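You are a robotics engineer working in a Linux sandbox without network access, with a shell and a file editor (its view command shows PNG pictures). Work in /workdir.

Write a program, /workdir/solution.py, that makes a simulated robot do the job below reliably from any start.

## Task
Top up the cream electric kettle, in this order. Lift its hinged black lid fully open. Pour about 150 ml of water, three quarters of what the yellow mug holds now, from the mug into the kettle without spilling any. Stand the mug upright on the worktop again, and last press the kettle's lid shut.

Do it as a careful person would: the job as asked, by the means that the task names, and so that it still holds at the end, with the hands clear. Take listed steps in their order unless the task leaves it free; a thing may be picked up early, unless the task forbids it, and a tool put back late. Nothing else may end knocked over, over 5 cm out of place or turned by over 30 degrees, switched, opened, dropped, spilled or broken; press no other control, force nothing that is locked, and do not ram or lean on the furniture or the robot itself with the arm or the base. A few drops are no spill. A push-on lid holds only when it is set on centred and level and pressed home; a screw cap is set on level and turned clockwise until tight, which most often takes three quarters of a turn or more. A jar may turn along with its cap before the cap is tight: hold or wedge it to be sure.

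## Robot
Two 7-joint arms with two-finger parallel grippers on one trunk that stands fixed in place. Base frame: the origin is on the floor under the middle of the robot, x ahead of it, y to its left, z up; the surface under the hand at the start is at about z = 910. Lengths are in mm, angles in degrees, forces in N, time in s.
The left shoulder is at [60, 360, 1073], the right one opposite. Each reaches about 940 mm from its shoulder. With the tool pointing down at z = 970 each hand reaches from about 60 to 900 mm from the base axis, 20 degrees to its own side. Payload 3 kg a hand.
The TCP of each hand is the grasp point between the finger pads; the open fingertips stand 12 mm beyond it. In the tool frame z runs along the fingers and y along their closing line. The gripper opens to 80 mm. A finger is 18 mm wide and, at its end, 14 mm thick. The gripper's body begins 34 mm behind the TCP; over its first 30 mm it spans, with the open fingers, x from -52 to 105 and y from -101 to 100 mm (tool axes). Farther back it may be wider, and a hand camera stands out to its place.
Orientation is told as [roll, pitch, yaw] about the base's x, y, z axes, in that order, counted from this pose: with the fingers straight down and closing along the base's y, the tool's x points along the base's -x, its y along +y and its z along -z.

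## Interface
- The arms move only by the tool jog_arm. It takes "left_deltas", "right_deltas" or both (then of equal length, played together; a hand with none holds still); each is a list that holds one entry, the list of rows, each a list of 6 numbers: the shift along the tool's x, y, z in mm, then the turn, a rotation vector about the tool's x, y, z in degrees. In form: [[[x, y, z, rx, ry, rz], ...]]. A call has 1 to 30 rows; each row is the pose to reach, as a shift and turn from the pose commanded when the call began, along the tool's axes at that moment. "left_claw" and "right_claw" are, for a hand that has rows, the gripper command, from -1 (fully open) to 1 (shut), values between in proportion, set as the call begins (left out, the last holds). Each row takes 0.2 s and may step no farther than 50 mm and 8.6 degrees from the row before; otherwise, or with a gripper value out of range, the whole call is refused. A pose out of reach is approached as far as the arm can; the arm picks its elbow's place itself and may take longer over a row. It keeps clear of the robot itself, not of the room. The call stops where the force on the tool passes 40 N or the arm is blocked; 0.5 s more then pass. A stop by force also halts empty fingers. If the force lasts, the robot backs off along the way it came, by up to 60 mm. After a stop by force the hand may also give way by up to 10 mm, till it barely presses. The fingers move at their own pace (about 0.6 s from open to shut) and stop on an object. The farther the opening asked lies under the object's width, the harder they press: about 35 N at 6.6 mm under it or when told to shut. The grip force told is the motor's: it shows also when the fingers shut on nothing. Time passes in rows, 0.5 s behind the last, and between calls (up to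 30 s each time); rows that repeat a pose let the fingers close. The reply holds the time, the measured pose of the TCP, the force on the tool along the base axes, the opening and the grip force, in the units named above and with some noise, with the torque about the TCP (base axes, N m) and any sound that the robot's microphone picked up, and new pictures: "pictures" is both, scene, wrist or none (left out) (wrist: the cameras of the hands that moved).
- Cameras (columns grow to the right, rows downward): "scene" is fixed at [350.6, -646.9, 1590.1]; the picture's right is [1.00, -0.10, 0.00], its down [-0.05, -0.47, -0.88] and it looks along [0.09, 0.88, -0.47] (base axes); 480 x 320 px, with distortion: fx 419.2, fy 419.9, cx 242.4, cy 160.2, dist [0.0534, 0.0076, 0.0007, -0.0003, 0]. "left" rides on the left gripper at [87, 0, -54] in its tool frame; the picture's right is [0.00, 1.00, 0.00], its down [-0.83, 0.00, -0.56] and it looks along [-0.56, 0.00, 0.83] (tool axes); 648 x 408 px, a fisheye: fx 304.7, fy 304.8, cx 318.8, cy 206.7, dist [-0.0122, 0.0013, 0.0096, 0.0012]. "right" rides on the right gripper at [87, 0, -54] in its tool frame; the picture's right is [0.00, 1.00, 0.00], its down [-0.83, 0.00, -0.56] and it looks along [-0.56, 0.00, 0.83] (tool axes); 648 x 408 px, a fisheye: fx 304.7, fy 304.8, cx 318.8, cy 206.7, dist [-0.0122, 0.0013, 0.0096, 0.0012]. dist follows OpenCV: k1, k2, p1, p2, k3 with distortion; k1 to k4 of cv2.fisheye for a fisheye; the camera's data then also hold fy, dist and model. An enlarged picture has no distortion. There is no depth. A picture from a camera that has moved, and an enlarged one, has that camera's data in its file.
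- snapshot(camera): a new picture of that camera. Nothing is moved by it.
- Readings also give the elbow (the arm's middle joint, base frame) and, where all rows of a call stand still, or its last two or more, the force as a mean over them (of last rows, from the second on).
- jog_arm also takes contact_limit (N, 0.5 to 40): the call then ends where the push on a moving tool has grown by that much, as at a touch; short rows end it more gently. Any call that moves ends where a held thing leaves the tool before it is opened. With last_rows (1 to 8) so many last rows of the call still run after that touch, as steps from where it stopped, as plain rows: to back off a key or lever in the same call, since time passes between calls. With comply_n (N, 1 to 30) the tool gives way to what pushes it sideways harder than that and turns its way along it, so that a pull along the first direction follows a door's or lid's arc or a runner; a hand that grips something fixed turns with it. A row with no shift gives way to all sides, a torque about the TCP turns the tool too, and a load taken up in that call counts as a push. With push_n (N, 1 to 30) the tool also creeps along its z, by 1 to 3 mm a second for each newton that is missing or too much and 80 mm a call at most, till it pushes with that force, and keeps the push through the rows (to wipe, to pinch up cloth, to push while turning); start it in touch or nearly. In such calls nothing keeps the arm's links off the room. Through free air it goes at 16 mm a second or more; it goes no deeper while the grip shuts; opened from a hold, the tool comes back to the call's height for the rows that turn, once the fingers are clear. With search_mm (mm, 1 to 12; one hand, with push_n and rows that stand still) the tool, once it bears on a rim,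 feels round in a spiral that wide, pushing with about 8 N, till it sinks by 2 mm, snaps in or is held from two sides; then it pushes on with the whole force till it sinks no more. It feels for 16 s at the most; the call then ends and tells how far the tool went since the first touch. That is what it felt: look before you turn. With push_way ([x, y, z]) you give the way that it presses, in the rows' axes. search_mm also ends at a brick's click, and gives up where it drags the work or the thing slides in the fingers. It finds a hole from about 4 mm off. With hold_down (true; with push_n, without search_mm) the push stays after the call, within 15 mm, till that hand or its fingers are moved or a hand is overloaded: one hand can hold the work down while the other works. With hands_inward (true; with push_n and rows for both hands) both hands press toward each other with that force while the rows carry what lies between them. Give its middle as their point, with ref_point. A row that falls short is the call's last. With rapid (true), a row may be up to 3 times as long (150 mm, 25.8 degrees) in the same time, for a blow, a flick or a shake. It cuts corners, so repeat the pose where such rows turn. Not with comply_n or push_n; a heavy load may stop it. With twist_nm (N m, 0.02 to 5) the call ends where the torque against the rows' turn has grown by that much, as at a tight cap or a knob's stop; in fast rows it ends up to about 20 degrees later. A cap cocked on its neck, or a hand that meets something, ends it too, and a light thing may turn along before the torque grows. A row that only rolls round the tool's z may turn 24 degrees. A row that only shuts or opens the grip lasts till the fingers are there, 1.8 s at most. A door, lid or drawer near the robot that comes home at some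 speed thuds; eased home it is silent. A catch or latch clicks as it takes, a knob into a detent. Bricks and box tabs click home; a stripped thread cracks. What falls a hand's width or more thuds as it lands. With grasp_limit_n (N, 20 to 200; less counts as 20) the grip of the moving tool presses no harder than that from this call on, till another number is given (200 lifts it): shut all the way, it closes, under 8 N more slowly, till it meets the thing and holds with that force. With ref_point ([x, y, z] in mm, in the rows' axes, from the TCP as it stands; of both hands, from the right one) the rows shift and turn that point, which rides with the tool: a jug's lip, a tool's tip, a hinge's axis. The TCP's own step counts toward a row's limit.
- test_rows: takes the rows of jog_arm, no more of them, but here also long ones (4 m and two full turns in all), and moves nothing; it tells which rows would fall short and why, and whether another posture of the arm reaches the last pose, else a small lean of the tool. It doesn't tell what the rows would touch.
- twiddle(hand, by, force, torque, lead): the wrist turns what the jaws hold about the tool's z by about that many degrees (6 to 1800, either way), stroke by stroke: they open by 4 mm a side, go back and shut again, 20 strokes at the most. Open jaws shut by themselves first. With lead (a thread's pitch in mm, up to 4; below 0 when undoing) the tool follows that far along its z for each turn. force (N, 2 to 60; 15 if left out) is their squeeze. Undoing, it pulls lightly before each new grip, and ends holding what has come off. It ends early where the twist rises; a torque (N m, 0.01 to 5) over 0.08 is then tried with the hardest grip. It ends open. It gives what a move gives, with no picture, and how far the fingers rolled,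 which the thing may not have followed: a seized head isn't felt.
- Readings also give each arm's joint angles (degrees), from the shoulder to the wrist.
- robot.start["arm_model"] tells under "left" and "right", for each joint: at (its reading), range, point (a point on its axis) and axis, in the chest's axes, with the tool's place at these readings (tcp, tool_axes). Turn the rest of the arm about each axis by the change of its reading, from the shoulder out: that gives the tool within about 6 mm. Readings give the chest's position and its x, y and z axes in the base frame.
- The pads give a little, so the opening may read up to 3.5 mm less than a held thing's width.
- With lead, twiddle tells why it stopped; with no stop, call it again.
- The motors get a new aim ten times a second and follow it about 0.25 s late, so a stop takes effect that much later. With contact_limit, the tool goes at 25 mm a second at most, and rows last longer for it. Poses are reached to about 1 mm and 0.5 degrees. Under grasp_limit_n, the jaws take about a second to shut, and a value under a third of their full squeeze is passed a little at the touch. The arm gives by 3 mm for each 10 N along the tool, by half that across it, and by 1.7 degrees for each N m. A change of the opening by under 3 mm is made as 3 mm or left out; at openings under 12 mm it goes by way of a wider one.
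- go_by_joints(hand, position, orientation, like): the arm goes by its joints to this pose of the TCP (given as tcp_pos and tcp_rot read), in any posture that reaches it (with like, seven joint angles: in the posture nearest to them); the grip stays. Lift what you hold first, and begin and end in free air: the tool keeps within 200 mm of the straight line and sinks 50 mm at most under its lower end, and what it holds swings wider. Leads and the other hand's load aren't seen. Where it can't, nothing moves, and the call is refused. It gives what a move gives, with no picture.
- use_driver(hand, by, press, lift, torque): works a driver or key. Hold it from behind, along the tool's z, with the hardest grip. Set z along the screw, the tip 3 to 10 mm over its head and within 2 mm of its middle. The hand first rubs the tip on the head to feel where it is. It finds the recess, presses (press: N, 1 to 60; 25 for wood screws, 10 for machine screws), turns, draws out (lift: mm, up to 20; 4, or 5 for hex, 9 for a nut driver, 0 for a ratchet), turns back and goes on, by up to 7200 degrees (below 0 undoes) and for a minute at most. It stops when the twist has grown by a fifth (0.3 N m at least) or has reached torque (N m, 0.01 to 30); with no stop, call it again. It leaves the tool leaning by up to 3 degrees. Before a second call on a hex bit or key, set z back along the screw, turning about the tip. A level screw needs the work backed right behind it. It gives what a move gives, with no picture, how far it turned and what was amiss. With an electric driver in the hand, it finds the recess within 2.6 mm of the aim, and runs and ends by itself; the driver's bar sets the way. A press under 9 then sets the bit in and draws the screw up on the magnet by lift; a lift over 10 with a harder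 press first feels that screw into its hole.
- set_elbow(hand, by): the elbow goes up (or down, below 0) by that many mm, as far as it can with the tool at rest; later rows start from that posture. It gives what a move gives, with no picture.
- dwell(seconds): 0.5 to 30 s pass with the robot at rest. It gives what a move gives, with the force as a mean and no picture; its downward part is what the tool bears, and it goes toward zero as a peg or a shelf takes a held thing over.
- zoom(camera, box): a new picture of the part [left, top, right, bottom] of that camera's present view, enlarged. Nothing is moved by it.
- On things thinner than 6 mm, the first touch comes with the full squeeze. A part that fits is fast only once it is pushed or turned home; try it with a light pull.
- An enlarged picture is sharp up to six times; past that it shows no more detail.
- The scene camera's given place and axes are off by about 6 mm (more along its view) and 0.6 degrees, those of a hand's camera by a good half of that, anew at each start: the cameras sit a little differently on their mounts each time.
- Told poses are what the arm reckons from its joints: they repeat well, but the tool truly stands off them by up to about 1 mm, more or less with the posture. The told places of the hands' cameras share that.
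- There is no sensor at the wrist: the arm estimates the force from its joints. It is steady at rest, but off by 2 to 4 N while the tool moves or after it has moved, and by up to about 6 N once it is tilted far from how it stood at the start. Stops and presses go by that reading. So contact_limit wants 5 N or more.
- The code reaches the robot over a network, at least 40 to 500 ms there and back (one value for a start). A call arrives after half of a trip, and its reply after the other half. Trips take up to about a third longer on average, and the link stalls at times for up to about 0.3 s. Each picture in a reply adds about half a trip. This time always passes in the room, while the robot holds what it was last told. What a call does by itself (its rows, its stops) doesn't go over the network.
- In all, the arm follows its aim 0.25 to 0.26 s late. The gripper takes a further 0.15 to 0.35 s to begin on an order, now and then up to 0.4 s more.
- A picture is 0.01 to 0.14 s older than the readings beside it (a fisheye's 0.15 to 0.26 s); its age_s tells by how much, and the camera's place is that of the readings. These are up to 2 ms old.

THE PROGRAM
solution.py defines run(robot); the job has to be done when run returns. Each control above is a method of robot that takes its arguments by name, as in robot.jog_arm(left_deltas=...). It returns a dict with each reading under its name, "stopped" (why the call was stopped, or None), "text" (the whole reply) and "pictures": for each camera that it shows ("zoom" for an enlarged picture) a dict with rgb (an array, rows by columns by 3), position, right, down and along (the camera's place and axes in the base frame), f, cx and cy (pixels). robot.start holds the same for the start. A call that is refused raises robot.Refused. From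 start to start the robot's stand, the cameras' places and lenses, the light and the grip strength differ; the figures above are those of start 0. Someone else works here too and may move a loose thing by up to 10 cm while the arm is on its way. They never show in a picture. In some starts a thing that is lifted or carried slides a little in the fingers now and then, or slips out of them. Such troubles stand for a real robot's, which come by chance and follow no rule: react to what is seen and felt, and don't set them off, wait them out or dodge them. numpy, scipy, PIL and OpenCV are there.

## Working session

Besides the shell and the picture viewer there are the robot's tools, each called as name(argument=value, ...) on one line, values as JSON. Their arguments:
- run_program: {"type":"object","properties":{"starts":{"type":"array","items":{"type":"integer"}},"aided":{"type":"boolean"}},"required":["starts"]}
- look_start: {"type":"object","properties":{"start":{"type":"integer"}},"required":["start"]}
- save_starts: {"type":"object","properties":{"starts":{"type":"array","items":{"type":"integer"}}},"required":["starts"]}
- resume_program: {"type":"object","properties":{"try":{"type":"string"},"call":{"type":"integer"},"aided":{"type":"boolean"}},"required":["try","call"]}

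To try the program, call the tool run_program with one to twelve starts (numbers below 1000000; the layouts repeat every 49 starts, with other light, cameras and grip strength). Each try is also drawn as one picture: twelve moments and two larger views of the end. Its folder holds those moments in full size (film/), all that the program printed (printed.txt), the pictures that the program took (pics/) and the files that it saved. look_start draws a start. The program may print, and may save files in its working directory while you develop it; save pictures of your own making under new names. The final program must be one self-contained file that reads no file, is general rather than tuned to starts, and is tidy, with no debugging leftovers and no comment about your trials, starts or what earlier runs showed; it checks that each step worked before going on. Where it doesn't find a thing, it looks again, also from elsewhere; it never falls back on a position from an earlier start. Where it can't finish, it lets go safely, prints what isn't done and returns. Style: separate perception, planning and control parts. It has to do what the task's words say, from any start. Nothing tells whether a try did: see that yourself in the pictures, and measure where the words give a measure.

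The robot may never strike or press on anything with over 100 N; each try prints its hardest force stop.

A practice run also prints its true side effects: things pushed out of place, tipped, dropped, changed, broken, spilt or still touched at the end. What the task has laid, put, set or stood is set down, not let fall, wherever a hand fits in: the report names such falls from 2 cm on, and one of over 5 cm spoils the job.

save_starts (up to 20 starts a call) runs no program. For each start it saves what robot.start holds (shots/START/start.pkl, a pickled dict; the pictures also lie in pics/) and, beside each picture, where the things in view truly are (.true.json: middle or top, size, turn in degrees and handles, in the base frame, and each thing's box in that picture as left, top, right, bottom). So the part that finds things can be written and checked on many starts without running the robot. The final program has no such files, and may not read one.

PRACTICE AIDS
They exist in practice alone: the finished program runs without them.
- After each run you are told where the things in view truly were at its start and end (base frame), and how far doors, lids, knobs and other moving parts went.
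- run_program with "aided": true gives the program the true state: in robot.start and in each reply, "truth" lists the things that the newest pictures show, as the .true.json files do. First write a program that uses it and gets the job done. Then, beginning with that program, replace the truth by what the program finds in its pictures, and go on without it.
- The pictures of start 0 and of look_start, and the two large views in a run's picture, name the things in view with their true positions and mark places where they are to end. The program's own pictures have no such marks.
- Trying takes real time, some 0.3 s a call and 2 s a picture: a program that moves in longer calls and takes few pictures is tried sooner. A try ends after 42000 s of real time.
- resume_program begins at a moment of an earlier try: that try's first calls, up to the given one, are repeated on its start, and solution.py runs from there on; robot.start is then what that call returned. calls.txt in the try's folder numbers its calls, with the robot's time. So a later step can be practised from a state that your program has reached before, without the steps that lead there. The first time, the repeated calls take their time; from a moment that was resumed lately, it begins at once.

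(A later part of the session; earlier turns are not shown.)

```bash
cd /workdir; cat src/a_head.py src/b_model.py src/e_plan.py src/f_arm.py
```

```text
"""Top up the kettle: open its lid, pour in three quarters of the mug, stand the mug back, shut the lid.

Lengths are in mm, angles in degrees, forces in N and volumes in ml.
"""
from dataclasses import dataclass

import cv2
import numpy as np
from scipy.ndimage import gaussian_filter1d, map_coordinates
from scipy.optimize import least_squares
from scipy.spatial.transform import Rotation

# ======================================================================================
# Geometry
# ======================================================================================

UP = np.array([0.0, 0.0, 1.0])
TOOL_DOWN = np.diag([-1.0, 1.0, -1.0])


def turn(vector):
    """Rotation matrix of a rotation vector."""
    return Rotation.from_rotvec(vector, degrees=True).as_matrix()


def turn_vector(matrix):
    return Rotation.from_matrix(matrix).as_rotvec(degrees=True)


def bearing(azimuth):
    """Level unit vector(s) at an azimuth."""
    a = np.radians(azimuth)
    return np.stack([np.cos(a), np.sin(a), np.zeros_like(a)], axis=-1)


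def azimuth_of(vector):
    return float(np.degrees(np.arctan2(vector[1], vector[0])))


def wrap(angle):
    return (angle + 180.0) % 360.0 - 180.0


def arc(radius, height, start=0.0, end=360.0, step=4.0):
    """Points of a level arc round the z axis."""
    return radius * bearing(np.linspace(start, end, int(abs(end - start) / step) + 1)) + height * UP


def tool_axes(heading, pitch):
    """Tool axes with the fingers along a heading, pitched below the level, and the camera on top."""
    ahead = bearing(heading)
    c, s = np.cos(np.radians(pitch)), np.sin(np.radians(pitch))
    x, z = s * ahead + c * UP, c * ahead - s * UP
    return np.column_stack([x, np.cross(z, x), z])


def told_axes(angles):
    """Tool axes from roll, pitch and yaw as the robot tells them."""
    return Rotation.from_euler("xyz", angles, degrees=True).as_matrix() @ TOOL_DOWN


def told_angles(axes):
    """Roll, pitch and yaw of tool axes; exact also at a pitch of 90 degrees."""
    matrix = axes @ TOOL_DOWN
    roll = np.degrees(np.arctan2(matrix[2, 1], matrix[2, 2]))
    rest = matrix @ turn([-roll, 0.0, 0.0])
    pitch, yaw = np.degrees(np.arctan2([-rest[2, 0], -rest[0, 1]], [rest[2, 2], rest[1, 1]]))
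    return [float(roll), float(pitch), float(yaw)]


@dataclass(frozen=True)
class Pose:
    """A rigid transform: a place p and axes R."""
    p: np.ndarray
    R: np.ndarray

    @staticmethod
    def level(p, yaw):
        return Pose(np.array(p, float), turn([0.0, 0.0, yaw]))

    @staticmethod
    def about(point, vector):
        """The turn by a rotation vector about a point."""
        R = turn(vector)
        return Pose(point - R @ point, R)

    def __matmul__(self, other):
        return Pose(self.p + self.R @ other.p, self.R @ other.R)

    def __call__(self, points):
        return self.p + np.asarray(points, float) @ self.R.T

    def inverse(self):
        return Pose(-self.R.T @ self.p, self.R.T)

    def shifted(self, vector):
        return Pose(self.p + vector, self.R)

    def backed(self, distance):
        """The pose drawn back along its own z."""
        return self.shifted(-distance * self.R[:, 2])

    @property
    def yaw(self):
        return azimuth_of(self.R[:, 0])

    @property
    def tilt(self):
        return float(np.degrees(np.arccos(np.clip(self.R[2, 2], -1.0, 1.0))))

    def gap(self, other):
        """Distance and angle to another pose."""
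        return np.linalg.norm(other.p - self.p), np.linalg.norm(turn_vector(self.R.T @ other.R))


# ======================================================================================
# Shapes of the two things
# ======================================================================================

WORKTOP = 910.0


class Kettle:
    """The kettle about the middle of its rim; the spout points along -y and the handle along +y."""
    HEIGHT = 212.0
    HINGE = np.array([0.0, 62.0, 3.0])
    KNOB = np.array([0.0, -13.0, 26.0])
    KNOB_WIDTH = 23.0
    HANDLE_TOP = np.array([0.0, 86.0, -10.0])
    HANDLE = np.array([[0, 85, -20], [0, 105, -24], [0, 120, -50], [0, 120, -85], [0, 120, -120]], float)
    OPEN = 82.0

    @staticmethod
    def swing(angle):
        """The lid's movement from shut to an angle."""
        return Pose.about(Kettle.HINGE, [-angle, 0.0, 0.0])

    @staticmethod
    def lid_edge():
        return [arc(58.8, 5.0, -40.0, 68.0), arc(58.8, 5.0, 112.0, 220.0)]

    @staticmethod
    def mouth(start, end, step=4.0):
        """The rim's inner edge between two angles from the spout."""
        off = np.linspace(start, end, int((end - start) / step) + 1)
        radius = np.interp(np.abs(wrap(off)), [0, 5, 10, 15, 20, 25, 30, 35], [75.3, 73.5, 69.6, 64.7, 60, 57.3, 56.2, 55.4])
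        return radius[:, None] * bearing(off - 90.0)

    @staticmethod
    def outline(shut):
        """Edges seen from above, dark on the inside."""
        flanks = [Kettle.mouth(-31.0, -7.0, 1.5), Kettle.mouth(7.0, 31.0, 1.5)]
        rest = Kettle.lid_edge() if shut else [Kettle.mouth(31.0, 150.0), Kettle.mouth(210.0, 329.0)]
        return edges(*flanks, *rest)

    @staticmethod
    def radius(depth):
        return 59.0 + 0.113 * depth


class Mug:
    """The mug about the middle of its rim, z along its axis."""
    HEIGHT = 92.5
    DEPTH = 86.5
    WIDTH = 78.3
    LIP = 39.0

    @staticmethod
    def bore(depth):
        """Inner radius at a depth under the rim."""
        return 36.4 - 2.7 * depth / Mug.DEPTH

    @staticmethod
    def outline(step=5.0):
        """The yellow rim's inner edge."""
        return edges(arc(Mug.bore(0.0), 0.0, step=step))

    @staticmethod
    def volume(depth):
        """What the mug holds with the water line at a depth under the rim."""
        a, b = Mug.bore(depth), Mug.bore(Mug.DEPTH)
        return np.pi * (Mug.DEPTH - depth) * (a * a + a * b + b * b) / 3000.0


# ======================================================================================
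# Planning
# ======================================================================================

ASKED, SHARE, TOLERANCE = 150.0, 0.75, 15.0
KETTLE_YAW_RANGE = 40.0
LID_DOWN, LID_OPEN = 12.0, 74.0
LIFT = 120.0
LEFT_PARK = Pose(np.array([250.0, 400.0, 1330.0]), TOOL_DOWN)
RIGHT_TURN = [Pose(np.array([380.0, -200.0, 1300.0]), turn([0.0, 0.0, yaw]) @ TOOL_DOWN) for yaw in (90.0, 180.0)]
LOOKOUTS = [Pose(np.array([400.0, y, 1270.0]), tool_axes(0.0, 42.0)) for y in (-150.0, 0.0, -300.0)]

# Joints of the right arm with its elbow out, in which the wrist tips the mug without a flip.
ELBOW_OUT = np.array([120.0, -53.0, -55.0, 149.0, -132.0, 94.0, -74.0])

# The mug in the tool frame as it is meant to be held; the mug's x is the way that the fingers point.
MUG_HOLD = Pose(np.array([35.5, 0.0, 4.0]), np.array([[0.0, 0.0, 1.0], [0.0, -1.0, 0.0], [1.0, 0.0, 0.0]]))
HANDLE_AIM, HANDLE_RANGE = -58.0, (-68.0, -30.0)
LIP_AZIMUTH = 30.0

# By tilt: the way of the pour, and how far the lip is beyond and above the middle of the kettle's rim.
# This keeps the hand off the open lid and the mug's wet side over the opening.
POUR_PATH = np.array([[0.0, 30.0, -30.0, 104.0],
                      [12.0, 45.0, 0.0, 92.0],
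                      [25.0, 57.0, 12.0, 80.0],
                      [32.0, 60.0, 18.0, 75.0],
                      [44.0, 60.0, 22.0, 68.0],
                      [60.0, 60.0, 20.0, 55.0],
                      [76.0, 60.0, 15.0, 30.0],
                      [88.0, 60.0, 12.0, 22.0]])
BRINK = 30.0
LEAD_IN = np.linspace(0.0, BRINK, 11)
FLOW_LAG = 5.0


def straight(start, goal, step, swing, eased=False):
    """Poses from start to goal, at most a step and a swing apart."""
    distance, angle = start.gap(goal)
    rows = max(distance / step, angle / swing, 1.0)
    shares = np.linspace(0.0, 1.0, int(np.ceil(rows * (np.pi / 2.0 if eased else 1.0))) + 1)[1:]
    if eased:
        shares = (1.0 - np.cos(np.pi * shares)) / 2.0
    vector = turn_vector(start.R.T @ goal.R)
    return [Pose(start.p + s * (goal.p - start.p), start.R @ turn(s * vector)) for s in shares]


def kettle_view(place):
    return Pose(place + [-125.0, 0.0, 135.0], tool_axes(0.0, 42.0))


def kettle_front(kettle):
    """A way point from which the hand gets round the open lid."""
    return kettle @ Pose(np.array([-155.0, 60.0, 115.0]), tool_axes(-5.0, 40.0))


def knob_grip(kettle, angle):
    return kettle @ Kettle.swing(angle) @ Pose(Kettle.KNOB, tool_axes(10.0, 40.0))


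def handle_press(kettle):
    """The left hand with its shut fingertips on top of the kettle's handle, camera underneath."""
    axes = tool_axes(-90.0, 35.0) @ turn([0.0, 0.0, 180.0])
    return kettle @ Pose(Kettle.HANDLE_TOP - axes @ [9.0, 0.0, 12.0], axes)


def mug_view(rim, heading):
    return Pose(rim - 45.0 * bearing(heading) + 80.0 * UP, tool_axes(heading, 35.0))


def mug_grip(rim, heading):
    return Pose.level(rim, heading) @ MUG_HOLD.inverse()


def mug_standoff(rim, heading):
    return mug_grip(rim, heading).backed(75.0).shifted(20.0 * UP)


def grip_heading(handle):
    """The heading that leaves the mug's handle clear of the fingers and of the lip, or None."""
    heading = float(np.clip(wrap(handle - HANDLE_AIM), -35.0, 50.0))
    return heading if HANDLE_RANGE[0] <= wrap(handle - heading) <= HANDLE_RANGE[1] else None


def hold_is_sound(hold):
    """Whether the mug sits well enough in the fingers to pour from."""
    slip = MUG_HOLD.inverse() @ hold
    return abs(slip.p[0]) < 9.0 and -16.0 < slip.p[2] < 5.0 and MUG_HOLD.gap(hold)[1] < 12.0


def waiting_pose(kettle):
    """The upright mug in front of the kettle, with room to swing the elbow."""
    return kettle @ Pose.level([-200.0, 30.0, 140.0], 0.0)


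def pouring_pose(kettle, tilt):
    """The mug over the kettle at a tilt."""
    way, beyond, above = (np.interp(tilt, POUR_PATH[:, 0], POUR_PATH[:, k]) for k in (1, 2, 3))
    axes = turn(tilt * bearing(way + 90.0)) @ turn([0.0, 0.0, way - LIP_AZIMUTH])
    return kettle @ Pose(beyond * bearing(way) + above * UP - axes @ (Mug.LIP * bearing(LIP_AZIMUTH)), axes)


def likely_fill(gauged):
    """What the mug holds at first: as gauged, unless that is far from what the task implies."""
    implied = ASKED / SHARE
    return gauged if gauged is not None and abs(gauged / implied - 1.0) < 0.35 else implied


def amount_to_leave(fill):
    return fill - (ASKED + SHARE * fill) / 2.0


def tilt_leaving(volume):
    """The tilt at which a brisk pour leaves a volume in the mug."""
    radius = Mug.bore(Mug.DEPTH / 2.0)
    across = np.linspace(-radius, radius, 201)
    strips = 2.0 * np.sqrt(np.maximum(radius ** 2 - across ** 2, 0.0)) * (across[1] - across[0])
    tilts = np.arange(83.0, 35.0, -0.5)
    kept = np.maximum(Mug.DEPTH - np.outer(np.tan(np.radians(tilts)), radius - across), 0.0) @ strips / 1000.0
    return float(np.interp(volume, kept, tilts)) + FLOW_LAG


def pour_tilts(peak):
    """Tilts row by row: briskly in, so that the stream leaves the lip, sharply back, and a wait for the drips."""
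    forth = np.linspace(BRINK, peak, int(np.ceil((peak - BRINK) / 5.0)) + 1)[1:]
    back = np.linspace(peak, BRINK, int(np.ceil((peak - BRINK) / 8.0)) + 1)[1:]
    return [*forth, *[peak] * 5, *back, *[BRINK] * 5]


# ======================================================================================
# Control
# ======================================================================================

OPEN, AJAR, SHUT = -1.0, -0.1, 1.0


class Failed(Exception):
    """A step that can't be done."""


class Arm:
    """One arm, with its gripper and its camera."""

    def __init__(self, robot, hand):
        self.robot, self.hand, self.reply = robot, hand, robot.start
        self.aim = Pose(self.reading("tcp_pos"), told_axes(self.reading("tcp_rot")))
        self.mounts = []

    @property
    def pose(self):
        """The measured pose; at a pitch of 90 degrees roll and yaw are ill-defined, and the aim's axes stand in."""
        angles = self.reading("tcp_rot")
        return Pose(self.reading("tcp_pos"), self.aim.R if abs(angles[1]) > 89.95 else told_axes(angles))

    def reading(self, name):
        return np.array(self.reply[f"{self.hand}_{name}"], float)

    def holds(self, width):
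        return abs(self.reading("grip_width") - width) < 5.0 and self.reading("grip_force") > 8.0

    def follow(self, poses, claw=None, **options):
        """Runs through poses, one a row; False if the arm was stopped or fell short."""
        if claw is not None:
            options[f"{self.hand}_claw"] = claw
        for first in range(0, len(poses), 30):
            batch = poses[first:first + 30]
            steps = [self.aim.inverse() @ pose for pose in batch]
            rows = [[*map(float, step.p), *map(float, turn_vector(step.R))] for step in steps]
            self.reply = self.robot.jog_arm(**{f"{self.hand}_deltas": [rows]}, **options)
            self.aim = batch[-1]
            distance, angle = self.pose.gap(self.aim)
            if self.reply["stopped"] or distance > 12.0 or angle > 5.0:
                self.aim = self.pose
                return False
        return True

    def go(self, goal, step=30.0, swing=6.0, eased=False, **options):
        """A straight move through free air."""
        if not self.follow(straight(self.aim, goal, step, swing, eased), **options):
            raise Failed(f"the {self.hand} hand didn't get where it should: {self.reply['stopped'] or 'out of reach'}")

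    def feel(self, goals, limit, **options):
        """Slow straight moves that end at a touch; True if they got to the last goal."""
        legs = [straight(start, goal, 5.0, 2.0) for start, goal in zip([self.aim, *goals], goals)]
        return self.follow(sum(legs, []), contact_limit=limit, **options)

    def grip(self, claw, **options):
        self.follow([self.aim] * 5, claw, **options)

    def press_down(self, force):
        """Leans on what is under the hand till the hand is moved again."""
        self.follow([self.aim] * 5, push_n=force, push_way=(-self.aim.R[2]).tolist(), hold_down=True)
        self.aim = self.pose

    def change_posture(self, joints):
        """Swings the elbow towards a posture, and leaves the tool where it is."""
        self.reply = self.robot.go_by_joints(hand=self.hand, position=self.aim.p.tolist(),
                                             orientation=told_angles(self.aim.R), like=joints.tolist())
        self.aim = self.pose

    def look(self, calibrate=False):
        """A view from where the hand has come to rest."""
        self.follow([self.aim], pictures="wrist")
        self.aim = self.pose
        return self.view(calibrate)

    def view(self, calibrate=False):
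        """The view in the last reply; with empty fingers in it, it also shows how the camera is mounted."""
        picture = self.reply["pictures"][self.hand]
        mount = camera_mount(picture, self.pose, float(self.reading("grip_width"))) if calibrate else None
        if mount is not None:
            self.mounts.append(mount)
        if not self.mounts:
            return View(picture)
        mount = np.median(self.mounts, axis=0)
        return View(picture, self.pose(mount[:3]), mount[3])
```

```bash
cd /workdir; cat src/g_job.py src/z_run.py; cat dev/spy.py
```

```text
class Job:
    """The steps of the job, and what is known of the kettle and the mug."""

    def __init__(self, robot):
        self.left, self.right = Arm(robot, "left"), Arm(robot, "right")
        views = [self.left.view(), self.right.view(calibrate=True)]
        self.kettle_place, self.kettle = find_kettle(views), None
        self.rim, self.heading = find_mug(views), 0.0
        self.hold = None
        self.home_joints = None
        self.fill = self.water = None

    def get_ready(self):
        """Parks the left hand, and turns the right one so that its camera is on top when it points ahead."""
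        self.left.go(Pose(np.array([280.0, self.left.aim.p[1], LEFT_PARK.p[2]]), LEFT_PARK.R))
        self.left.go(LEFT_PARK)
        for pose in RIGHT_TURN:
            self.right.go(pose, swing=8.0)

    # ---- looking ----

    def guesses(self, known, find):
        """Where a thing may be: where it was last seen, then where it shows from other places."""
        if known is not None:
            yield known
        for lookout in LOOKOUTS:
            self.right.go(self.right.aim.shifted(max(lookout.p[2] - self.right.aim.p[2], 0.0) * UP))
            self.right.go(lookout)
            view = self.right.look()
            guess = find([view, self.left.look()])
            guess = find([view]) if guess is None else guess
            if guess is not None:
                yield guess

    def locate_kettle(self):
        """Measures the kettle from above; returns how far its lid is open."""
        for guess in self.guesses(self.kettle_place, find_kettle):
            for _ in range(3):
                self.right.go(kettle_view(guess), claw=OPEN)
                view = self.right.look(calibrate=True)
                kettle = measure_kettle(view, guess)
                if kettle is None or abs(kettle.yaw) > KETTLE_YAW_RANGE:
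                    break
                moved, guess = np.linalg.norm(kettle.p - guess), kettle.p
                if moved < 25.0:
                    self.kettle_place, self.kettle = guess, kettle
                    return lid_angle(view, kettle)
        raise Failed("the kettle isn't to be seen standing so that the hands get at it")

    def locate_mug(self):
        """Measures the standing mug from above; returns where its handle points."""
        for guess in self.guesses(self.rim, find_mug):
            for _ in range(3):
                self.right.go(mug_view(guess, self.heading), claw=OPEN)
                view = self.right.look(calibrate=True)
                rim = see_mug(view)
                if rim is None:
                    break
                moved, guess = np.linalg.norm(rim - guess), rim
                handle = handle_azimuth(view, rim)
                if moved < 20.0 and handle is not None:
                    self.rim = rim
                    return handle
        raise Failed("no upright mug is to be found")

    def see_hold(self, view):
        """Measures how the mug sits in the fingers; False if it doesn't show there."""
        mug = measure_held_mug(view, self.right.pose @ (MUG_HOLD if self.hold is None else self.hold))
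        if mug is not None:
            self.hold = self.right.pose.inverse() @ mug
        return mug is not None

    def gauge(self):
        """The water in the held mug, once it has settled; None if it doesn't show."""
        view = self.right.look()
        return water_volume(view, self.right.pose @ self.hold) if self.see_hold(view) else None

    # ---- the lid ----

    def take_knob(self, angle):
        self.right.feel([knob_grip(self.kettle, angle)], 10.0)
        self.right.grip(SHUT)
        return self.right.holds(Kettle.KNOB_WIDTH)

    def leave_knob(self):
        self.right.grip(AJAR)
        self.right.go(self.right.aim.backed(70.0), step=15.0)

    def swing_lid(self, angles):
        arrived = self.right.follow([knob_grip(self.kettle, angle) for angle in angles])
        return arrived and self.right.holds(Kettle.KNOB_WIDTH)

    def steady_kettle(self, force):
        press = handle_press(self.kettle)
        self.left.go(press.shifted(self.kettle.R @ [0.0, 60.0, 60.0]), swing=8.0, claw=SHUT)
        self.left.go(press.shifted(20.0 * UP), step=15.0)
        if not self.left.feel([press.shifted(-10.0 * UP)], 6.0):
            self.left.press_down(force)

    def free_kettle(self):
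        self.left.follow(straight(self.left.aim, self.left.aim.shifted(self.kettle.R @ [0.0, 10.0, 40.0]), 10.0, 2.0))
        self.left.go(self.left.aim.shifted(self.kettle.R @ [0.0, 55.0, 30.0]))
        self.left.go(LEFT_PARK, swing=8.0)

    def unlatch_lid(self, force):
        """Pulls the lid off its catch while the other hand keeps the kettle down; True with the knob in hand."""
        self.right.go(knob_grip(self.kettle, 0.0).backed(85.0), claw=AJAR)
        kettle = measure_kettle(self.right.look(), self.kettle.p)
        if kettle is None or max(kettle.gap(self.kettle)) > 10.0:
            return False
        self.kettle = kettle
        self.steady_kettle(force)
        unlatched = self.take_knob(0.0) and self.swing_lid(np.arange(1.0, 15.1, 1.0))
        if not unlatched:
            self.leave_knob()
        self.free_kettle()
        return unlatched

    def reach_knob(self, angle):
        """Takes the knob of a lid that is off its catch."""
        self.right.go(kettle_front(self.kettle), claw=AJAR)
        self.right.go(knob_grip(self.kettle, angle).backed(70.0))
        if self.take_knob(angle):
            return True
        self.leave_knob()
        self.right.go(kettle_front(self.kettle))
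        return False

    def open_lid(self):
        angle = self.locate_kettle()
        for force in (20.0, 25.0, 30.0, 30.0):
            if angle >= LID_OPEN:
                break
            if self.unlatch_lid(force) if angle < LID_DOWN else self.reach_knob(angle):
                self.swing_lid([*np.arange(max(angle, 15.0) + 4.0, Kettle.OPEN, 4.0), Kettle.OPEN + 1.0])
                self.leave_knob()
                self.right.go(kettle_front(self.kettle))
            angle = self.locate_kettle()
        if angle < LID_OPEN:
            raise Failed("the lid doesn't open")

    def shut_lid(self):
        angle = self.locate_kettle()
        for force in (20.0, 30.0, 38.0):
            angle = Kettle.OPEN if angle >= LID_OPEN else angle
            clicked = False
            if self.reach_knob(angle):
                if angle < LID_DOWN or self.swing_lid([*np.arange(angle - 4.0, 8.0, -4.0), 7.0]):
                    self.right.feel([knob_grip(self.kettle, -force / 5.0)], force)
                    clicked = "click" in self.right.reply["text"]
                self.leave_knob()
            angle = self.locate_kettle()
            if clicked and angle < LID_DOWN:
                return
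        raise Failed("the lid wasn't heard to latch")

    # ---- the mug ----

    def take_mug(self, handle):
        """Grips the standing mug; False if it has to be looked for afresh."""
        heading = grip_heading(handle)
        if heading is None:
            raise Failed("the mug's handle is in the way of the fingers or of the water")
        self.heading = heading
        self.right.go(mug_standoff(self.rim, heading))
        rim = see_mug(self.right.look())
        if rim is None or np.linalg.norm(rim - self.rim) > 6.0:
            self.rim = self.rim if rim is None else rim
            self.right.go(self.right.aim.shifted(70.0 * UP))
            return False
        across = bearing(heading + 90.0)
        self.rim = self.rim + across * (across @ (rim - self.rim))
        grip = mug_grip(self.rim, heading)
        self.right.feel([grip.backed(30.0), grip], 8.0, pictures="wrist")
        if self.see_hold(self.right.view()) and abs(self.hold.p[2] - MUG_HOLD.p[2]) < 7.0:
            self.right.grip(SHUT)
            gauged = self.gauge()
            if self.right.holds(Mug.WIDTH):
                self.rim = self.right.pose(self.hold.p)
                if self.fill is None:
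                    self.fill = self.water = likely_fill(gauged)
                return True
        self.leave_mug()
        return False

    def leave_mug(self):
        self.hold = None
        self.right.grip(OPEN)
        self.right.go(self.right.aim.backed(30.0), step=8.0)
        self.right.go(self.right.aim.backed(45.0).shifted(20.0 * UP), step=15.0)

    def carry(self, poses, **options):
        """Takes the mug through poses of its own."""
        arrived = self.right.follow([pose @ self.hold.inverse() for pose in poses], **options)
        if not self.right.holds(Mug.WIDTH):
            raise Failed("the mug slipped out of the fingers")
        if not arrived:
            raise Failed(f"the mug didn't get where it should: {self.right.reply['stopped'] or 'out of reach'}")

    def carry_to(self, goal):
        """A smooth straight move of the mug; returns the view at its end, by which the hold is checked."""
        self.carry(straight(self.right.aim @ self.hold, goal, 36.0, 7.0, eased=True), pictures="wrist")
        view = self.right.view()
        self.see_hold(view)
        return view

    def swing_elbow(self, joints):
        self.right.change_posture((self.right.reading("joint angles") + joints) / 2.0)
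        self.right.change_posture(joints)

    def swing_elbow_back(self):
        if self.home_joints is not None:
            self.swing_elbow(self.home_joints)
            self.home_joints = None

    def poured_enough(self):
        return self.fill is not None and self.water <= amount_to_leave(self.fill) + TOLERANCE

    def tip_mug(self):
        """One pour, if the mug still sits well at the brink; False if the kettle isn't under it."""
        self.carry([pouring_pose(self.kettle, tilt) for tilt in LEAD_IN[1:]], pictures="wrist")
        view = self.right.view()
        kettle_stayed = lid_in_place(view, self.kettle)
        if kettle_stayed and self.see_hold(view) and hold_is_sound(self.hold):
            left = amount_to_leave(self.fill)
            self.carry([pouring_pose(self.kettle, tilt) for tilt in pour_tilts(tilt_leaving(left))])
            self.water = left
        self.carry([pouring_pose(self.kettle, tilt) for tilt in LEAD_IN[-2::-1]])
        gauged = self.gauge()
        self.water = self.water if gauged is None else gauged
        return kettle_stayed

    def pour_from_hand(self):
        """Lifts the mug and pours; False if the kettle isn't as it was last seen."""
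        view = self.carry_to(Pose.level(self.rim + LIFT * UP, self.heading))
        if not kettle_in_place(view, self.kettle):
            return False
        if hold_is_sound(self.hold):
            self.carry_to(waiting_pose(self.kettle))
            self.home_joints = self.right.reading("joint angles")
            self.swing_elbow(ELBOW_OUT)
            self.carry_to(pouring_pose(self.kettle, 0.0))
            for _ in range(2):
                if not self.poured_enough() and hold_is_sound(self.hold) and not self.tip_mug():
                    return False
        return True

    def stand_mug(self):
        """Sets the mug down where it was taken from, and lets go."""
        if self.home_joints is not None:
            for tilt in (60.0, BRINK, 0.0):
                if (self.right.aim @ self.hold).tilt > tilt + 15.0:
                    self.carry_to(pouring_pose(self.kettle, tilt))
            self.carry_to(waiting_pose(self.kettle))
            self.swing_elbow_back()
        for height in (LIFT, 20.0):
            goal = Pose.level(self.rim + height * UP, self.heading)
            if height < LIFT or np.linalg.norm((self.right.aim(self.hold.p) - self.rim)[:2]) > 20.0:
                self.carry_to(goal)
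        for depth in (2.0, 12.0):
            if not self.right.feel([Pose.level(self.rim - depth * UP, self.heading) @ self.hold.inverse()], 7.0):
                break
        self.leave_mug()

    def pour(self):
        for _ in range(8):
            handle = self.locate_mug()
            if self.poured_enough():
                self.right.go(kettle_front(self.kettle))
                return
            if self.take_mug(handle):
                kettle_stayed = self.pour_from_hand()
                self.stand_mug()
                if not kettle_stayed:
                    self.right.go(mug_view(self.rim, self.heading))
                    self.open_lid()
        raise Failed("the mug couldn't be held well enough to pour")

    # ---- after a failed step ----

    def clear_right_hand(self):
        if self.hold is not None and self.right.holds(Mug.WIDTH):
            self.stand_mug()
        else:
            self.hold = None
            self.right.grip(AJAR if self.right.holds(Kettle.KNOB_WIDTH) else OPEN)
            self.right.feel([self.right.aim.backed(70.0).shifted(20.0 * UP)], 15.0)
        if self.home_joints is not None:
            self.right.go(waiting_pose(self.kettle) @ MUG_HOLD.inverse())
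            self.swing_elbow_back()
        if self.kettle is not None:
            self.right.go(kettle_front(self.kettle))

    def clear_left_hand(self):
        if self.kettle is not None and self.left.aim.gap(LEFT_PARK)[0] > 30.0:
            self.free_kettle()


def attempt(robot, step):
    """Runs a step; False, with the reason printed, if it fails."""
    try:
        step()
    except (Failed, robot.Refused) as trouble:
        print(f"Trouble: {trouble}.")
        return False
    return True


def achieve(robot, job, step):
    """Runs a step, and after a failure clears the hands and begins it afresh."""
    for _ in range(3):
        if attempt(robot, step):
            return True
        if not all([attempt(robot, job.clear_right_hand), attempt(robot, job.clear_left_hand)]):
            break
    return False


def run(robot):
    job = Job(robot)
    steps = [("bring the hands into place", job.get_ready), ("open the lid", job.open_lid),
             ("pour the water and stand the mug back", job.pour), ("shut the lid", job.shut_lid)]
    while steps and achieve(robot, job, steps[0][1]):
        steps.pop(0)
    if steps:
        print(f"Not done: {'; '.join(name for name, _ in steps)}.")
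    else:
        print(f"Done: about {job.fill - job.water:.0f} ml of the mug's {job.fill:.0f} ml poured, and the lid latched.")


# ---------------- development wrapper ----------------
import time as _time
_real_run = run
_log = open('log.txt', 'w', buffering=1)


def _p(*a):
    print(*a, file=_log)


class _Spy:
    def __init__(s, robot):
        s._r = robot; s.start = robot.start; s.Refused = robot.Refused; s.n = 0; s.seen = {}
        s.truth(robot.start)
    def truth(s, r):
        for t in r.get('truth', []):
            if t['name'] in ('mug', 'kettle', 'kettle lid'):
                d = {k: t[k] for k in ('centre', 'yaw', 'tilt', 'now') if k in t}
                if s.seen.get(t['name']) != d: _p('      TRUE', t['name'], d)
                s.seen[t['name']] = d
    def __getattr__(s, name):
        def call(**kw):
            r = getattr(s._r, name)(**kw); s.n += 1
            h = kw.get('hand') or ('left' if 'left_deltas' in kw else 'right')
            opts = {k: v for k, v in kw.items() if not k.endswith('deltas') and k not in ('hand', 'push_way', 'position', 'orientation', 'like')}
            rows = len(kw[h + '_deltas'][0]) if h + '_deltas' in kw else name
            _p(f"#{s.n} t={r['t']} [{rows}] {h} p={r[h+'_tcp_pos']} r={r[h+'_tcp_rot']} F={r[h+'_wrist_force']} w={r[h+'_grip_width']} g={r[h+'_grip_force']} q={[round(x) for x in r[h+'_joint angles']]} {opts or ''} {'STOP '+str(r['stopped']) if r['stopped'] else ''}")
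            extra = [l for l in r['text'].split('\n') if l and not l.startswith(('t:', 'left_', 'right_', 'chest', 'pictures')) and 'joints allow' not in l]
            if extra: _p('      ', extra)
            s.truth(r)
            return r
        return call


def _show(x):
    if isinstance(x, Pose): return f"Pose({np.round(x.p, 1)}, {np.round(turn_vector(x.R), 1)})"
    try:
        return np.round(x, 1)
    except Exception:
        return x


def _trace(name):
    f = globals()[name]
    def g(*a, **k):
        t = _time.process_time(); x = f(*a, **k); _p('      >', name, [b for b in a if isinstance(b, bool)] or '', _show(x), f'{_time.process_time()-t:.2f}s'); return x
    globals()[name] = g


for _n in ('find_kettle', 'find_mug', 'measure_kettle', 'lid_angle', 'measure_mug', 'handle_azimuth', 'measure_held_mug', 'water_volume', 'camera_mount', 'kettle_in_place', 'lid_in_place', 'tilt_leaving'):
    _trace(_n)


def run(robot):
    t = _time.time()
    try:
        _real_run(_Spy(robot))
    except Exception as e:
        import traceback; _p(traceback.format_exc()); print('CRASH', repr(e))
    finally:
        print('WALL', round(_time.time() - t))
```

```bash
cd /workdir; cat src/c_view.py src/d_find.py
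```

```text
# ======================================================================================
# Perception
# ======================================================================================

class View:
    """A hand camera's picture; origin overrides the camera's told place, and roll turns it about its line of sight."""

    def __init__(self, picture, origin=None, roll=0.0):
        self.origin = np.array(picture["position"] if origin is None else origin, float)
        u, _, vt = np.linalg.svd(np.array([picture["right"], picture["down"], picture["along"]], float))
        self.axes = turn([0.0, 0.0, roll]) @ u @ vt
        self.focal = np.array([picture["f"], picture.get("fy", picture["f"])], float)
        self.centre = np.array([picture["cx"], picture["cy"]], float)
        self.fisheye = picture["dist"] if picture.get("model") == "fisheye" else None
        rgb = cv2.GaussianBlur(np.asarray(picture["rgb"], np.float32), (0, 0), 0.8)
        grey = rgb.mean(axis=2)
        self.size = np.array(grey.shape[::-1])
        white = max(np.percentile(grey, 90), 20.0)
        self.light = grey / white
        self.log_light = np.log(self.light + 0.12)
        self.yellow = (rgb[..., :2].min(axis=2) - rgb[..., 2]) / (rgb.max(axis=2) + 0.15 * white)

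    def project(self, points):
        c = (np.asarray(points, float) - self.origin) @ self.axes.T
        if self.fisheye is None:
            return c[..., :2] / np.maximum(c[..., 2:], 1e-6) * self.focal + self.centre
        off = np.maximum(np.linalg.norm(c[..., :2], axis=-1, keepdims=True), 1e-9)
        angle = np.arctan2(off, c[..., 2:])
        bent = angle * np.polyval([*self.fisheye[3::-1], 1.0], angle ** 2)
        return c[..., :2] / off * bent * self.focal + self.centre

    def shows(self, pixels, margin=0.0):
        return np.all((pixels >= margin) & (pixels <= self.size - 1 - margin), axis=-1)

    @staticmethod
    def read(channel, pixels):
        return map_coordinates(channel, [pixels[..., 1], pixels[..., 0]], order=1, mode="nearest")

    def at(self, channel, points, unseen=0.0):
        """A channel's values where points in space appear."""
        pixels = self.project(points)
        return np.where(self.shows(pixels), self.read(channel, pixels), unseen)


def edges(*lines):
    """Short segments (n, 2, 3) along polylines; seen from the camera, the channel is higher on their right."""
    return np.concatenate([np.stack([line[:-1], line[1:]], axis=1) for line in map(np.asarray, lines)])


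def edge_normals(view, segments):
    ends = view.project(segments)
    along = ends[..., 1, :] - ends[..., 0, :]
    along /= np.maximum(np.linalg.norm(along, axis=-1, keepdims=True), 1e-9)
    return ends.mean(axis=-2), np.stack([-along[..., 1], along[..., 0]], axis=-1)


def edge_score(view, channel, segments, contrast, width=2.5):
    """How well the picture bears out an outline (or each of a stack of outlines), up to 1."""
    pixels, normals = edge_normals(view, segments)
    rise = view.read(channel, pixels + width * normals) - view.read(channel, pixels - width * normals)
    return (np.clip(rise / contrast, -1.0, 1.0) * view.shows(pixels)).mean(axis=-1)


def fit_edges(view, channel, outline, guess, spread, contrast, reaches=(10, 5, 3, 2)):
    """Fits the parameters of an outline to the picture's edges.

    Returns them with the share of the outline that was found where the fit puts it.
    """
    guess, spread = np.array(guess, float), np.array(spread, float)
    found, share = guess, 0.0
    for reach in reaches:
        pixels, normals = edge_normals(view, outline(found))
        steps = np.arange(-reach - 2, reach + 2.1, 0.25)
        profile = view.read(channel, pixels[:, None] + steps[:, None] * normals[:, None])
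        rise = 4.0 * gaussian_filter1d(profile, 3.0, axis=1, order=1, mode="nearest")
        best = np.argmax(rise * (1.0 - 0.5 * (steps / (reach + 2)) ** 2), axis=1)
        clear = (rise[np.arange(len(best)), best] > 0.15 * contrast) & view.shows(pixels, 3.0)
        if clear.sum() < 10:
            return found, 0.0
        seen = pixels + steps[best, None] * normals

        def misses(params):
            return ((view.project(outline(params)).mean(axis=1) - seen) * normals).sum(axis=1)[clear]

        def cost(params):
            scale = 0.25 * reach
            return np.concatenate([2.0 * scale * np.arctan(misses(params) / scale), (params - guess) / spread])

        found = least_squares(cost, found, x_scale=spread, max_nfev=15).x
        share = np.sum(np.abs(misses(found)) < 1.2) / len(clear)
    return found, share


def pad_outline(opening):
    """Borders of the two black finger pads in the tool frame."""
    lines = []
    for side in (-1, 1):
        y = opening / 2.0
        corners = [[(8.2, y + 10.5, 9.0), (8.2, y + 10.5, -4.0)],
                   [(7.0, y + 9.4, -5.2), (-8.0, y + 9.4, -5.2)],
                   [(8.2, y + 1.5, 10.3), (8.2, y + 9.0, 10.3)]]
        for (a, b), count in zip(corners, (13, 13, 7)):
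            lines.append((np.linspace(a, b, count) * [1, side, 1])[::-side])
    return edges(*lines)


def camera_mount(picture, tool, opening):
    """The camera's true place in the tool frame and its roll, from where it shows the finger pads; or None."""
    view = View(picture)
    pads = (tool(pad_outline(opening)) - view.origin) @ view.axes.T

    def outline(error):
        return view.origin + (pads - error[:3]) @ turn([0.0, 0.0, error[3]]).T @ view.axes

    shifts = np.mgrid[-11:11.1:1.0, -11:11.1:1.0, -14:14.1:2.0].reshape(3, -1).T
    scores = edge_score(view, view.log_light, view.origin + (pads[::3] - shifts[:, None, None]) @ view.axes, 0.8)
    error, share = fit_edges(view, view.log_light, outline, [*shifts[np.argmax(scores)], 0.0],
                             (3.0, 3.0, 3.0, 0.5), 0.8, reaches=(6, 4, 3, 2, 2))
    return np.append(tool.inverse()(view.origin + error[:3] @ view.axes), error[3]) if share > 0.7 else None


def level_grid(height, xs, ys):
    x, y = np.meshgrid(xs, ys)
    return np.column_stack([x.ravel(), y.ravel(), np.full(x.size, height)])


def worktop_grid(height, step):
    return level_grid(WORKTOP + height, np.arange(280.0, 880.0, step), np.arange(-520.0, 520.0, step))


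def grid_round(point, reach, step):
    steps = np.arange(-reach, reach + 0.1, step)
    return level_grid(point[2], point[0] + steps, point[1] + steps)


def darkness(view, points):
    return np.clip((0.42 - view.at(view.light, points, unseen=1.0)) / 0.2, 0.0, 1.0).mean(axis=-1)


def yellowness(view, points):
    return np.clip((view.at(view.yellow, points) - 0.2) / 0.2, 0.0, 1.0).mean(axis=-1)


def kettle_likeness(view, places):
    """How much each place looks like a dark round top on a light body that stands on a dark base."""
    top = np.concatenate([arc(18.0, 5.0, 0.0, 240.0, 120.0), arc(48.0, 5.0, 0.0, 320.0, 40.0)])
    facing = np.degrees(np.arctan2(view.origin[1] - places[:, 1], view.origin[0] - places[:, 0]))
    front = bearing(facing[:, None] + [-35.0, 0.0, 35.0])
    body = np.concatenate([Kettle.radius(depth) * front - depth * UP for depth in (60.0, 110.0, 160.0)], axis=1)
    light = np.clip((view.at(view.light, places[:, None] + body) - 0.45) / 0.25, 0.0, 1.0).mean(axis=-1)
    base = darkness(view, places[:, None] + 80.0 * front - 200.0 * UP)
    return (darkness(view, places[:, None] + top) * light) ** 2 * (1.0 + base) / 2.0


def find_kettle(views):
    """The rough middle of the kettle's rim from wide views, or None."""
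    places = worktop_grid(Kettle.HEIGHT, 8.0)
    scores = np.mean([kettle_likeness(view, places) for view in views], axis=0)
    return places[np.argmax(scores)] if scores.max() > 0.65 else None


def fit_kettle(view, guess, shut):
    """The best pose for the outline of the shut or the open kettle, and how well it fits, up to 1."""
    ring = edges(arc(58.8, 5.0, step=8.0) if shut else arc(55.4, 0.0, step=8.0))
    places = grid_round(guess, 112.0, 4.0)
    rough = places[np.argmax(edge_score(view, view.log_light, places[:, None, None] + ring, 0.6, 6.0))]
    places, yaws, outline = grid_round(rough, 4.5, 1.5), np.arange(-60.0, 60.1, 2.0), Kettle.outline(shut)
    scores = [edge_score(view, view.log_light, places[:, None, None] + outline @ turn(yaw * UP).T, 0.8) for yaw in yaws]
    yaw, place = np.unravel_index(np.argmax(scores), np.shape(scores))

    def pose_of(params):
        return Pose.level([params[0], params[1], guess[2]], params[2])

    found, share = fit_edges(view, view.log_light, lambda params: pose_of(params)(outline * params[3]),
                             [*places[place, :2], yaws[yaw], 1.0], (4.0, 4.0, 4.0, 0.02), 0.5, reaches=(4, 3, 2))
    return pose_of(found), share - 6.0 * abs(found[3] - 1.0)


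def measure_kettle(view, guess):
    """The kettle's pose from a close view from above, or None; it may have been moved since the guess."""
    kettle, quality = max((fit_kettle(view, guess, shut) for shut in (True, False)), key=lambda fit: fit[1])
    return kettle if quality > 0.5 and darkness(view, kettle(Kettle.HANDLE[:2])) > 0.4 else None


def rim_is_bare(view, kettle):
    """Whether the light far rim shows, which the black lid hides till it is half open."""
    across = np.array([arc(radius, 0.0, -30.0, 30.0) for radius in np.arange(50.0, 60.1, 1.0)])
    return np.median(view.at(view.light, kettle(across)).max(axis=0)) > 0.25


def lid_angle(view, kettle):
    """How far the lid stands open."""
    angles = np.arange(40.0, Kettle.OPEN + 3.0) if rim_is_bare(view, kettle) else np.arange(0.0, 61.0)
    rim, face = edges(*Kettle.lid_edge()), np.concatenate([arc(r, 5.0, -40.0, 220.0, 20.0) for r in (25.0, 52.0)])
    scores = []
    for angle in angles:
        lid = kettle @ Kettle.swing(angle)
        side = np.sign(lid.inverse()(view.origin)[2] - 5.0)
        scores.append(side * edge_score(view, view.log_light, lid(rim), 0.8, 4.0) + darkness(view, lid(face)))
    return angles[np.argmax(scores)]


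def kettle_in_place(view, kettle):
    """Whether a view from the side shows the handle, the open lid and the body where they should be."""
    lid = Kettle.swing(Kettle.OPEN)([[0.0, 40.0, 8.0], [0.0, 25.0, 8.0], [0.0, 10.0, 8.0]])
    dark = darkness(view, kettle(np.concatenate([Kettle.HANDLE[:3], lid])))
    return dark > 0.6 and darkness(view, kettle(arc(60.0, -20.0, 140.0, 220.0, 20.0))) < 0.3


def lid_in_place(view, kettle):
    """Whether a view from over the kettle shows the open lid's underside where it should be."""
    sides = np.concatenate([arc(52.0, 3.0, -40.0, 30.0, 10.0), arc(52.0, 3.0, 150.0, 220.0, 10.0)])
    top = np.linspace([-30.0, -32.0, 3.0], [30.0, -32.0, 3.0], 5)
    return darkness(view, (kettle @ Kettle.swing(Kettle.OPEN))(np.concatenate([sides, top]))) > 0.82


def mug_likeness(view, places):
    """How much each place looks like a yellow rim round an inside that is not yellow."""
    rim, inside = arc(38.5, 0.0, 0.0, 342.0, 18.0), arc(28.0, 0.0, 0.0, 300.0, 60.0)
    return yellowness(view, places[:, None] + rim) - yellowness(view, places[:, None] + inside)


def find_mug(views):
    """The rough middle of the standing mug's rim, or None."""
    places = worktop_grid(Mug.HEIGHT, 4.0)
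    scores = np.max([mug_likeness(view, places) for view in views], axis=0)
    return places[np.argmax(scores)] if scores.max() > 0.42 else None


def measure_mug(view, guess):
    """The middle of the standing mug's rim from a close view, or None."""
    outline = Mug.outline()
    places = grid_round(guess, 24.0, 1.5)
    place = places[np.argmax(mug_likeness(view, places))]
    found, share = fit_edges(view, view.yellow, lambda params: [params[0], params[1], place[2]] + outline * params[2],
                             [place[0], place[1], 1.0], (4.0, 4.0, 0.02), 0.3, reaches=(8, 4, 2, 2))
    return np.array([found[0], found[1], place[2]]) if share > 0.6 and abs(found[2] - 1.0) < 0.05 else None


def see_mug(view):
    rough = find_mug([view])
    return None if rough is None else measure_mug(view, rough)


def handle_azimuth(view, rim):
    """Where the mug's handle points, from a view from above; None if none is seen."""
    azimuths = np.arange(-180.0, 180.0, 1.0)
    points = rim - 12.0 * UP + bearing(azimuths)[:, None] * np.arange(54.0, 69.0, 2.0)[:, None]
    scores = gaussian_filter1d(yellowness(view, points), 4.0, mode="wrap")
    return azimuths[np.argmax(scores)] if scores.max() > 0.4 else None


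def measure_held_mug(view, guess):
    """The pose of the mug between the fingers, or None; the fingers close along the guess's y."""
    outline = Mug.outline()

    def pose_of(params):
        return guess @ Pose(np.array(params[:3]), turn([params[3], params[4], 0.0]))

    best, start = -1.0, None
    shifts = np.mgrid[-18:18.1:1.5, 0:1, -24:9.1:1.5].reshape(3, -1).T
    for tilt in np.arange(-20.0, 20.1, 5.0):
        placed = guess(shifts[:, None, None] + outline[::4] @ turn([0.0, tilt, 0.0]).T)
        scores = edge_score(view, view.yellow, placed, 0.3, 5.0)
        if scores.max() > best:
            best, start = scores.max(), [*shifts[np.argmax(scores)], 0.0, tilt]
    found, share = fit_edges(view, view.yellow, lambda params: pose_of(params)(outline), start,
                             (4.0, 2.0, 4.0, 2.0, 5.0), 0.3, reaches=(10, 5, 3, 2))
    return pose_of(found) if share > 0.55 else None


def water_volume(view, mug):
    """What the nearly upright mug holds, from the level line on its far wall under which it looks bluish; or None."""
    away = azimuth_of(mug.R.T @ (mug.p - view.origin))
    depths = np.arange(8.0, Mug.DEPTH - 2.0, 0.25)
    lines = np.array([edges(arc(Mug.bore(d), 0.0, away - 60.0, away + 60.0, 2.0)) for d in depths])
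    lines[..., 2] = -depths[:, None, None] - lines @ mug.R[2] / mug.R[2, 2]
    scores = gaussian_filter1d(edge_score(view, view.yellow, mug(lines), 0.2, 2.0), 2.0)
    return Mug.volume(depths[np.argmax(scores)]) if scores.max() > 0.15 else None
```

```bash
cd /workdir; sed -n '/^#26 /,/^#36 /p' runs/013_start27/log.txt | cut -c1-420; cat runs/013_start27/printed.txt; ls runs/013_start27/pics
```

```text
#26 t=62.8 [1] right p=[395.0, 24.3, 1083.7] r=[-0.2, 54.9, 179.5] F=[0.9, 0.4, -0.7] w=79.8 g=0.1 q=[56, -15, 2, 142, -74, 46, -68] {'pictures': 'wrist'} 
      > camera_mount  [ 88.1  -0.1 -56.5  -0.2] 0.13s
      > find_mug  [ 440.    32.  1002.5] 0.20s
      > measure_mug  [ 441.1   30.4 1002.5] 0.02s
      > handle_azimuth  -62.0 0.00s
#27 t=65.2 [6] right p=[361.8, 35.5, 986.7] r=[-164.3, 90.0, 12.0] F=[0.3, 0.7, 0.2] w=79.8 g=0.1 q=[61, 10, 15, 144, -100, 88, -27]  
#28 t=66.0 [1] right p=[362.3, 35.4, 986.5] r=[76.0, 90.0, -107.7] F=[0.7, 0.5, -0.4] w=79.8 g=0.1 q=[61, 10, 15, 144, -100, 88, -27] {'pictures': 'wrist'} 
      > find_mug  [ 444.    28.  1002.5] 0.16s
      > measure_mug  [ 442.    29.9 1002.5] 0.02s
#29 t=70.2 [16] right p=[436.9, 31.0, 967.1] r=[84.1, 90.0, -99.7] F=[-0.8, -0.1, 0.6] w=79.8 g=0.2 q=[56, 15, 10, 139, -110, 83, -25] {'contact_limit': 8.0, 'pictures': 'wrist'} 
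      > measure_held_mug  Pose([ 441.4   29.7 1003.2], [ 0.2  0.1 -4. ]) 0.10s
#30 t=72.4 [5] right p=[437.0, 30.7, 966.8] r=[67.6, 90.0, -116.1] F=[-0.3, -0.2, 0.3] w=77.9 g=22.7 q=[56, 15, 10, 139, -110, 83, -25] {'right_claw': 1.0} 
#31 t=73.3 [1] right p=[437.0, 30.7, 966.8] r=[67.5, 90.0, -116.2] F=[-0.2, -0.3, 0.3] w=77.9 g=22.8 q=[56, 15, 10, 139, -110, 83, -25] {'pictures': 'wrist'} 
      > measure_held_mug  Pose([ 441.5   30.4 1003.3], [ 0.1  0.1 -4. ]) 0.08s
      > water_volume  201.5 0.02s
#32 t=75.3 [6] right p=[437.2, 31.1, 1087.0] r=[33.1, 89.8, -150.6] F=[0.1, -0.1, 0.1] w=25.5 g=0.0 q=[54, -2, 10, 141, -107, 75, -39] {'pictures': 'wrist'} STOP stopped in row 6 (right hand): the held thing left the tool; the commanded pose is now the measured one
       ['heard: thud', 'stopped in row 6 (right hand): the held thing left the tool; the commanded pose is now the measured one']
#33 t=77.7 [5] right p=[437.2, 31.2, 1087.1] r=[29.6, 89.8, -154.0] F=[-0.1, 0.0, 0.2] w=79.4 g=0.0 q=[54, -2, 10, 141, -107, 75, -39] {'right_claw': -1.0} 
       ['heard: thud']
#34 t=81.3 [15] right p=[366.9, 35.8, 1107.4] r=[29.4, 89.8, -154.2] F=[0.8, 0.6, -1.0] w=79.4 g=0.0 q=[58, -8, 16, 144, -98, 80, -42] {'contact_limit': 15.0} 
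#35 t=83.6 [8] right p=[516.0, -80.6, 1236.9] r=[0.3, 49.7, 176.5] F=[0.1, 0.7, 1.1] w=79.4 g=0.0 q=[55, -23, -15, 131, -57, 46, -105]  
#36 t=85.9 [8] right p=[396.4, 33.0, 1083.7] r=[-0.1, 55.1, 175.8] F=[0.1, -0.3, 0.6] w=79.4 g=0.1 q=[58, -12, 3, 139, -72, 51, -67] {'right_claw': -1.0} 
Trouble: the mug slipped out of the fingers.
Trouble: no upright mug is to be found.
Trouble: no upright mug is to be found.
Not done: pour the water and stand the mug back; shut the lid.
WALL 1101
000_left.json
000_left.png
000_right.json
000_right.png
000_scene.json
000_scene.png
008_right.json
008_right.png
011_right.json
011_right.png
034_right.json
034_right.png
037_right.json
037_right.png
039_right.json
039_right.png
040_right.json
040_right.png
043_right.json
043_right.png
044_right.json
044_right.png
051_right.json
051_right.png
055_right.json
055_right.png
057_left.json
057_left.png
060_right.json
060_right.png
061_left.json
061_left.png
065_right.json
065_right.png
067_left.json
067_left.png
073_right.json
073_right.png
077_right.json
077_right.png
078_left.json
078_left.png
082_right.json
082_right.png
083_left.json
083_left.png
086_right.json
086_right.png
088_left.json
088_left.png
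```

View /workdir/runs/013_start27/film/06_75s.png

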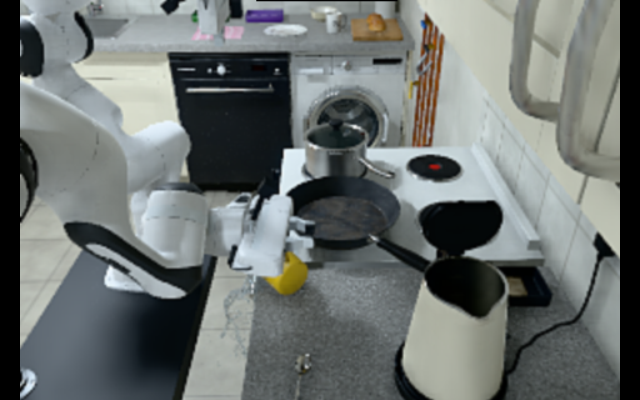

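```bash
cd /workdir; python3 -c "
from PIL import Image
ims=[Image.open(f'runs/013_start27/pics/{n}_right.png') for n in ('040','043','044','051')]
W,H=ims[0].size
o=Image.new('RGB',(2*W,2*H))
for i,m in enumerate(ims): o.paste(m,((i%2)*W,(i//2)*H))
o.save('/tmp/a.png')"; sed -n 28,36p runs/013_start27/calls.txt | cut -c1-300; for r in runs/01[123]_*; do echo $r $(grep -m1 -A3 "right_claw': 1.0" $r/log.txt >/dev/null; grep -E "w=7[67]\.[0-9] g=[1-9]" $r/log.txt | head -1 | grep -oE "w=[0-9.]+ g=[0-9.]+"); done
```

```text
28 66.0 s jog_arm
29 70.2 s jog_arm
30 72.4 s jog_arm
31 73.3 s jog_arm
32 75.3 s jog_arm
33 77.7 s jog_arm
34 81.3 s jog_arm
35 83.6 s jog_arm
36 85.9 s jog_arm
runs/011_start1 w=77.8 g=23.4
runs/011_start2 w=77.5 g=34.4
runs/011_start3 w=77.5 g=42.4
runs/011_start4 w=77.7 g=35.5
runs/012_start10 w=77.5 g=30.3
runs/012_start11 w=77.7 g=31.0
runs/012_start12 w=77.8 g=37.7
runs/012_start13 w=77.9 g=26.2
runs/012_start14 w=77.5 g=32.9
runs/012_start15 w=76.8 g=43.0
runs/012_start16 w=77.7 g=38.9
runs/012_start5 w=77.9 g=35.7
runs/012_start6 w=77.8 g=24.7
runs/012_start7 w=77.5 g=37.8
runs/012_start8 w=77.7 g=31.9
runs/012_start9 w=77.4 g=27.5
runs/013_start20 w=77.7 g=28.0
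runs/013_start21 w=77.5 g=44.0
runs/013_start22 w=77.9 g=28.7
runs/013_start23 w=77.8 g=23.8
runs/013_start24 w=77.5 g=28.3
runs/013_start25 w=77.3 g=41.3
runs/013_start26 w=77.8 g=27.9
runs/013_start27 w=77.9 g=22.7
runs/013_start28 w=77.7 g=45.2
runs/013_start29 w=77.7 g=27.1
runs/013_start30 w=77.7 g=25.3
runs/013_start31 w=77.3 g=27.9
```

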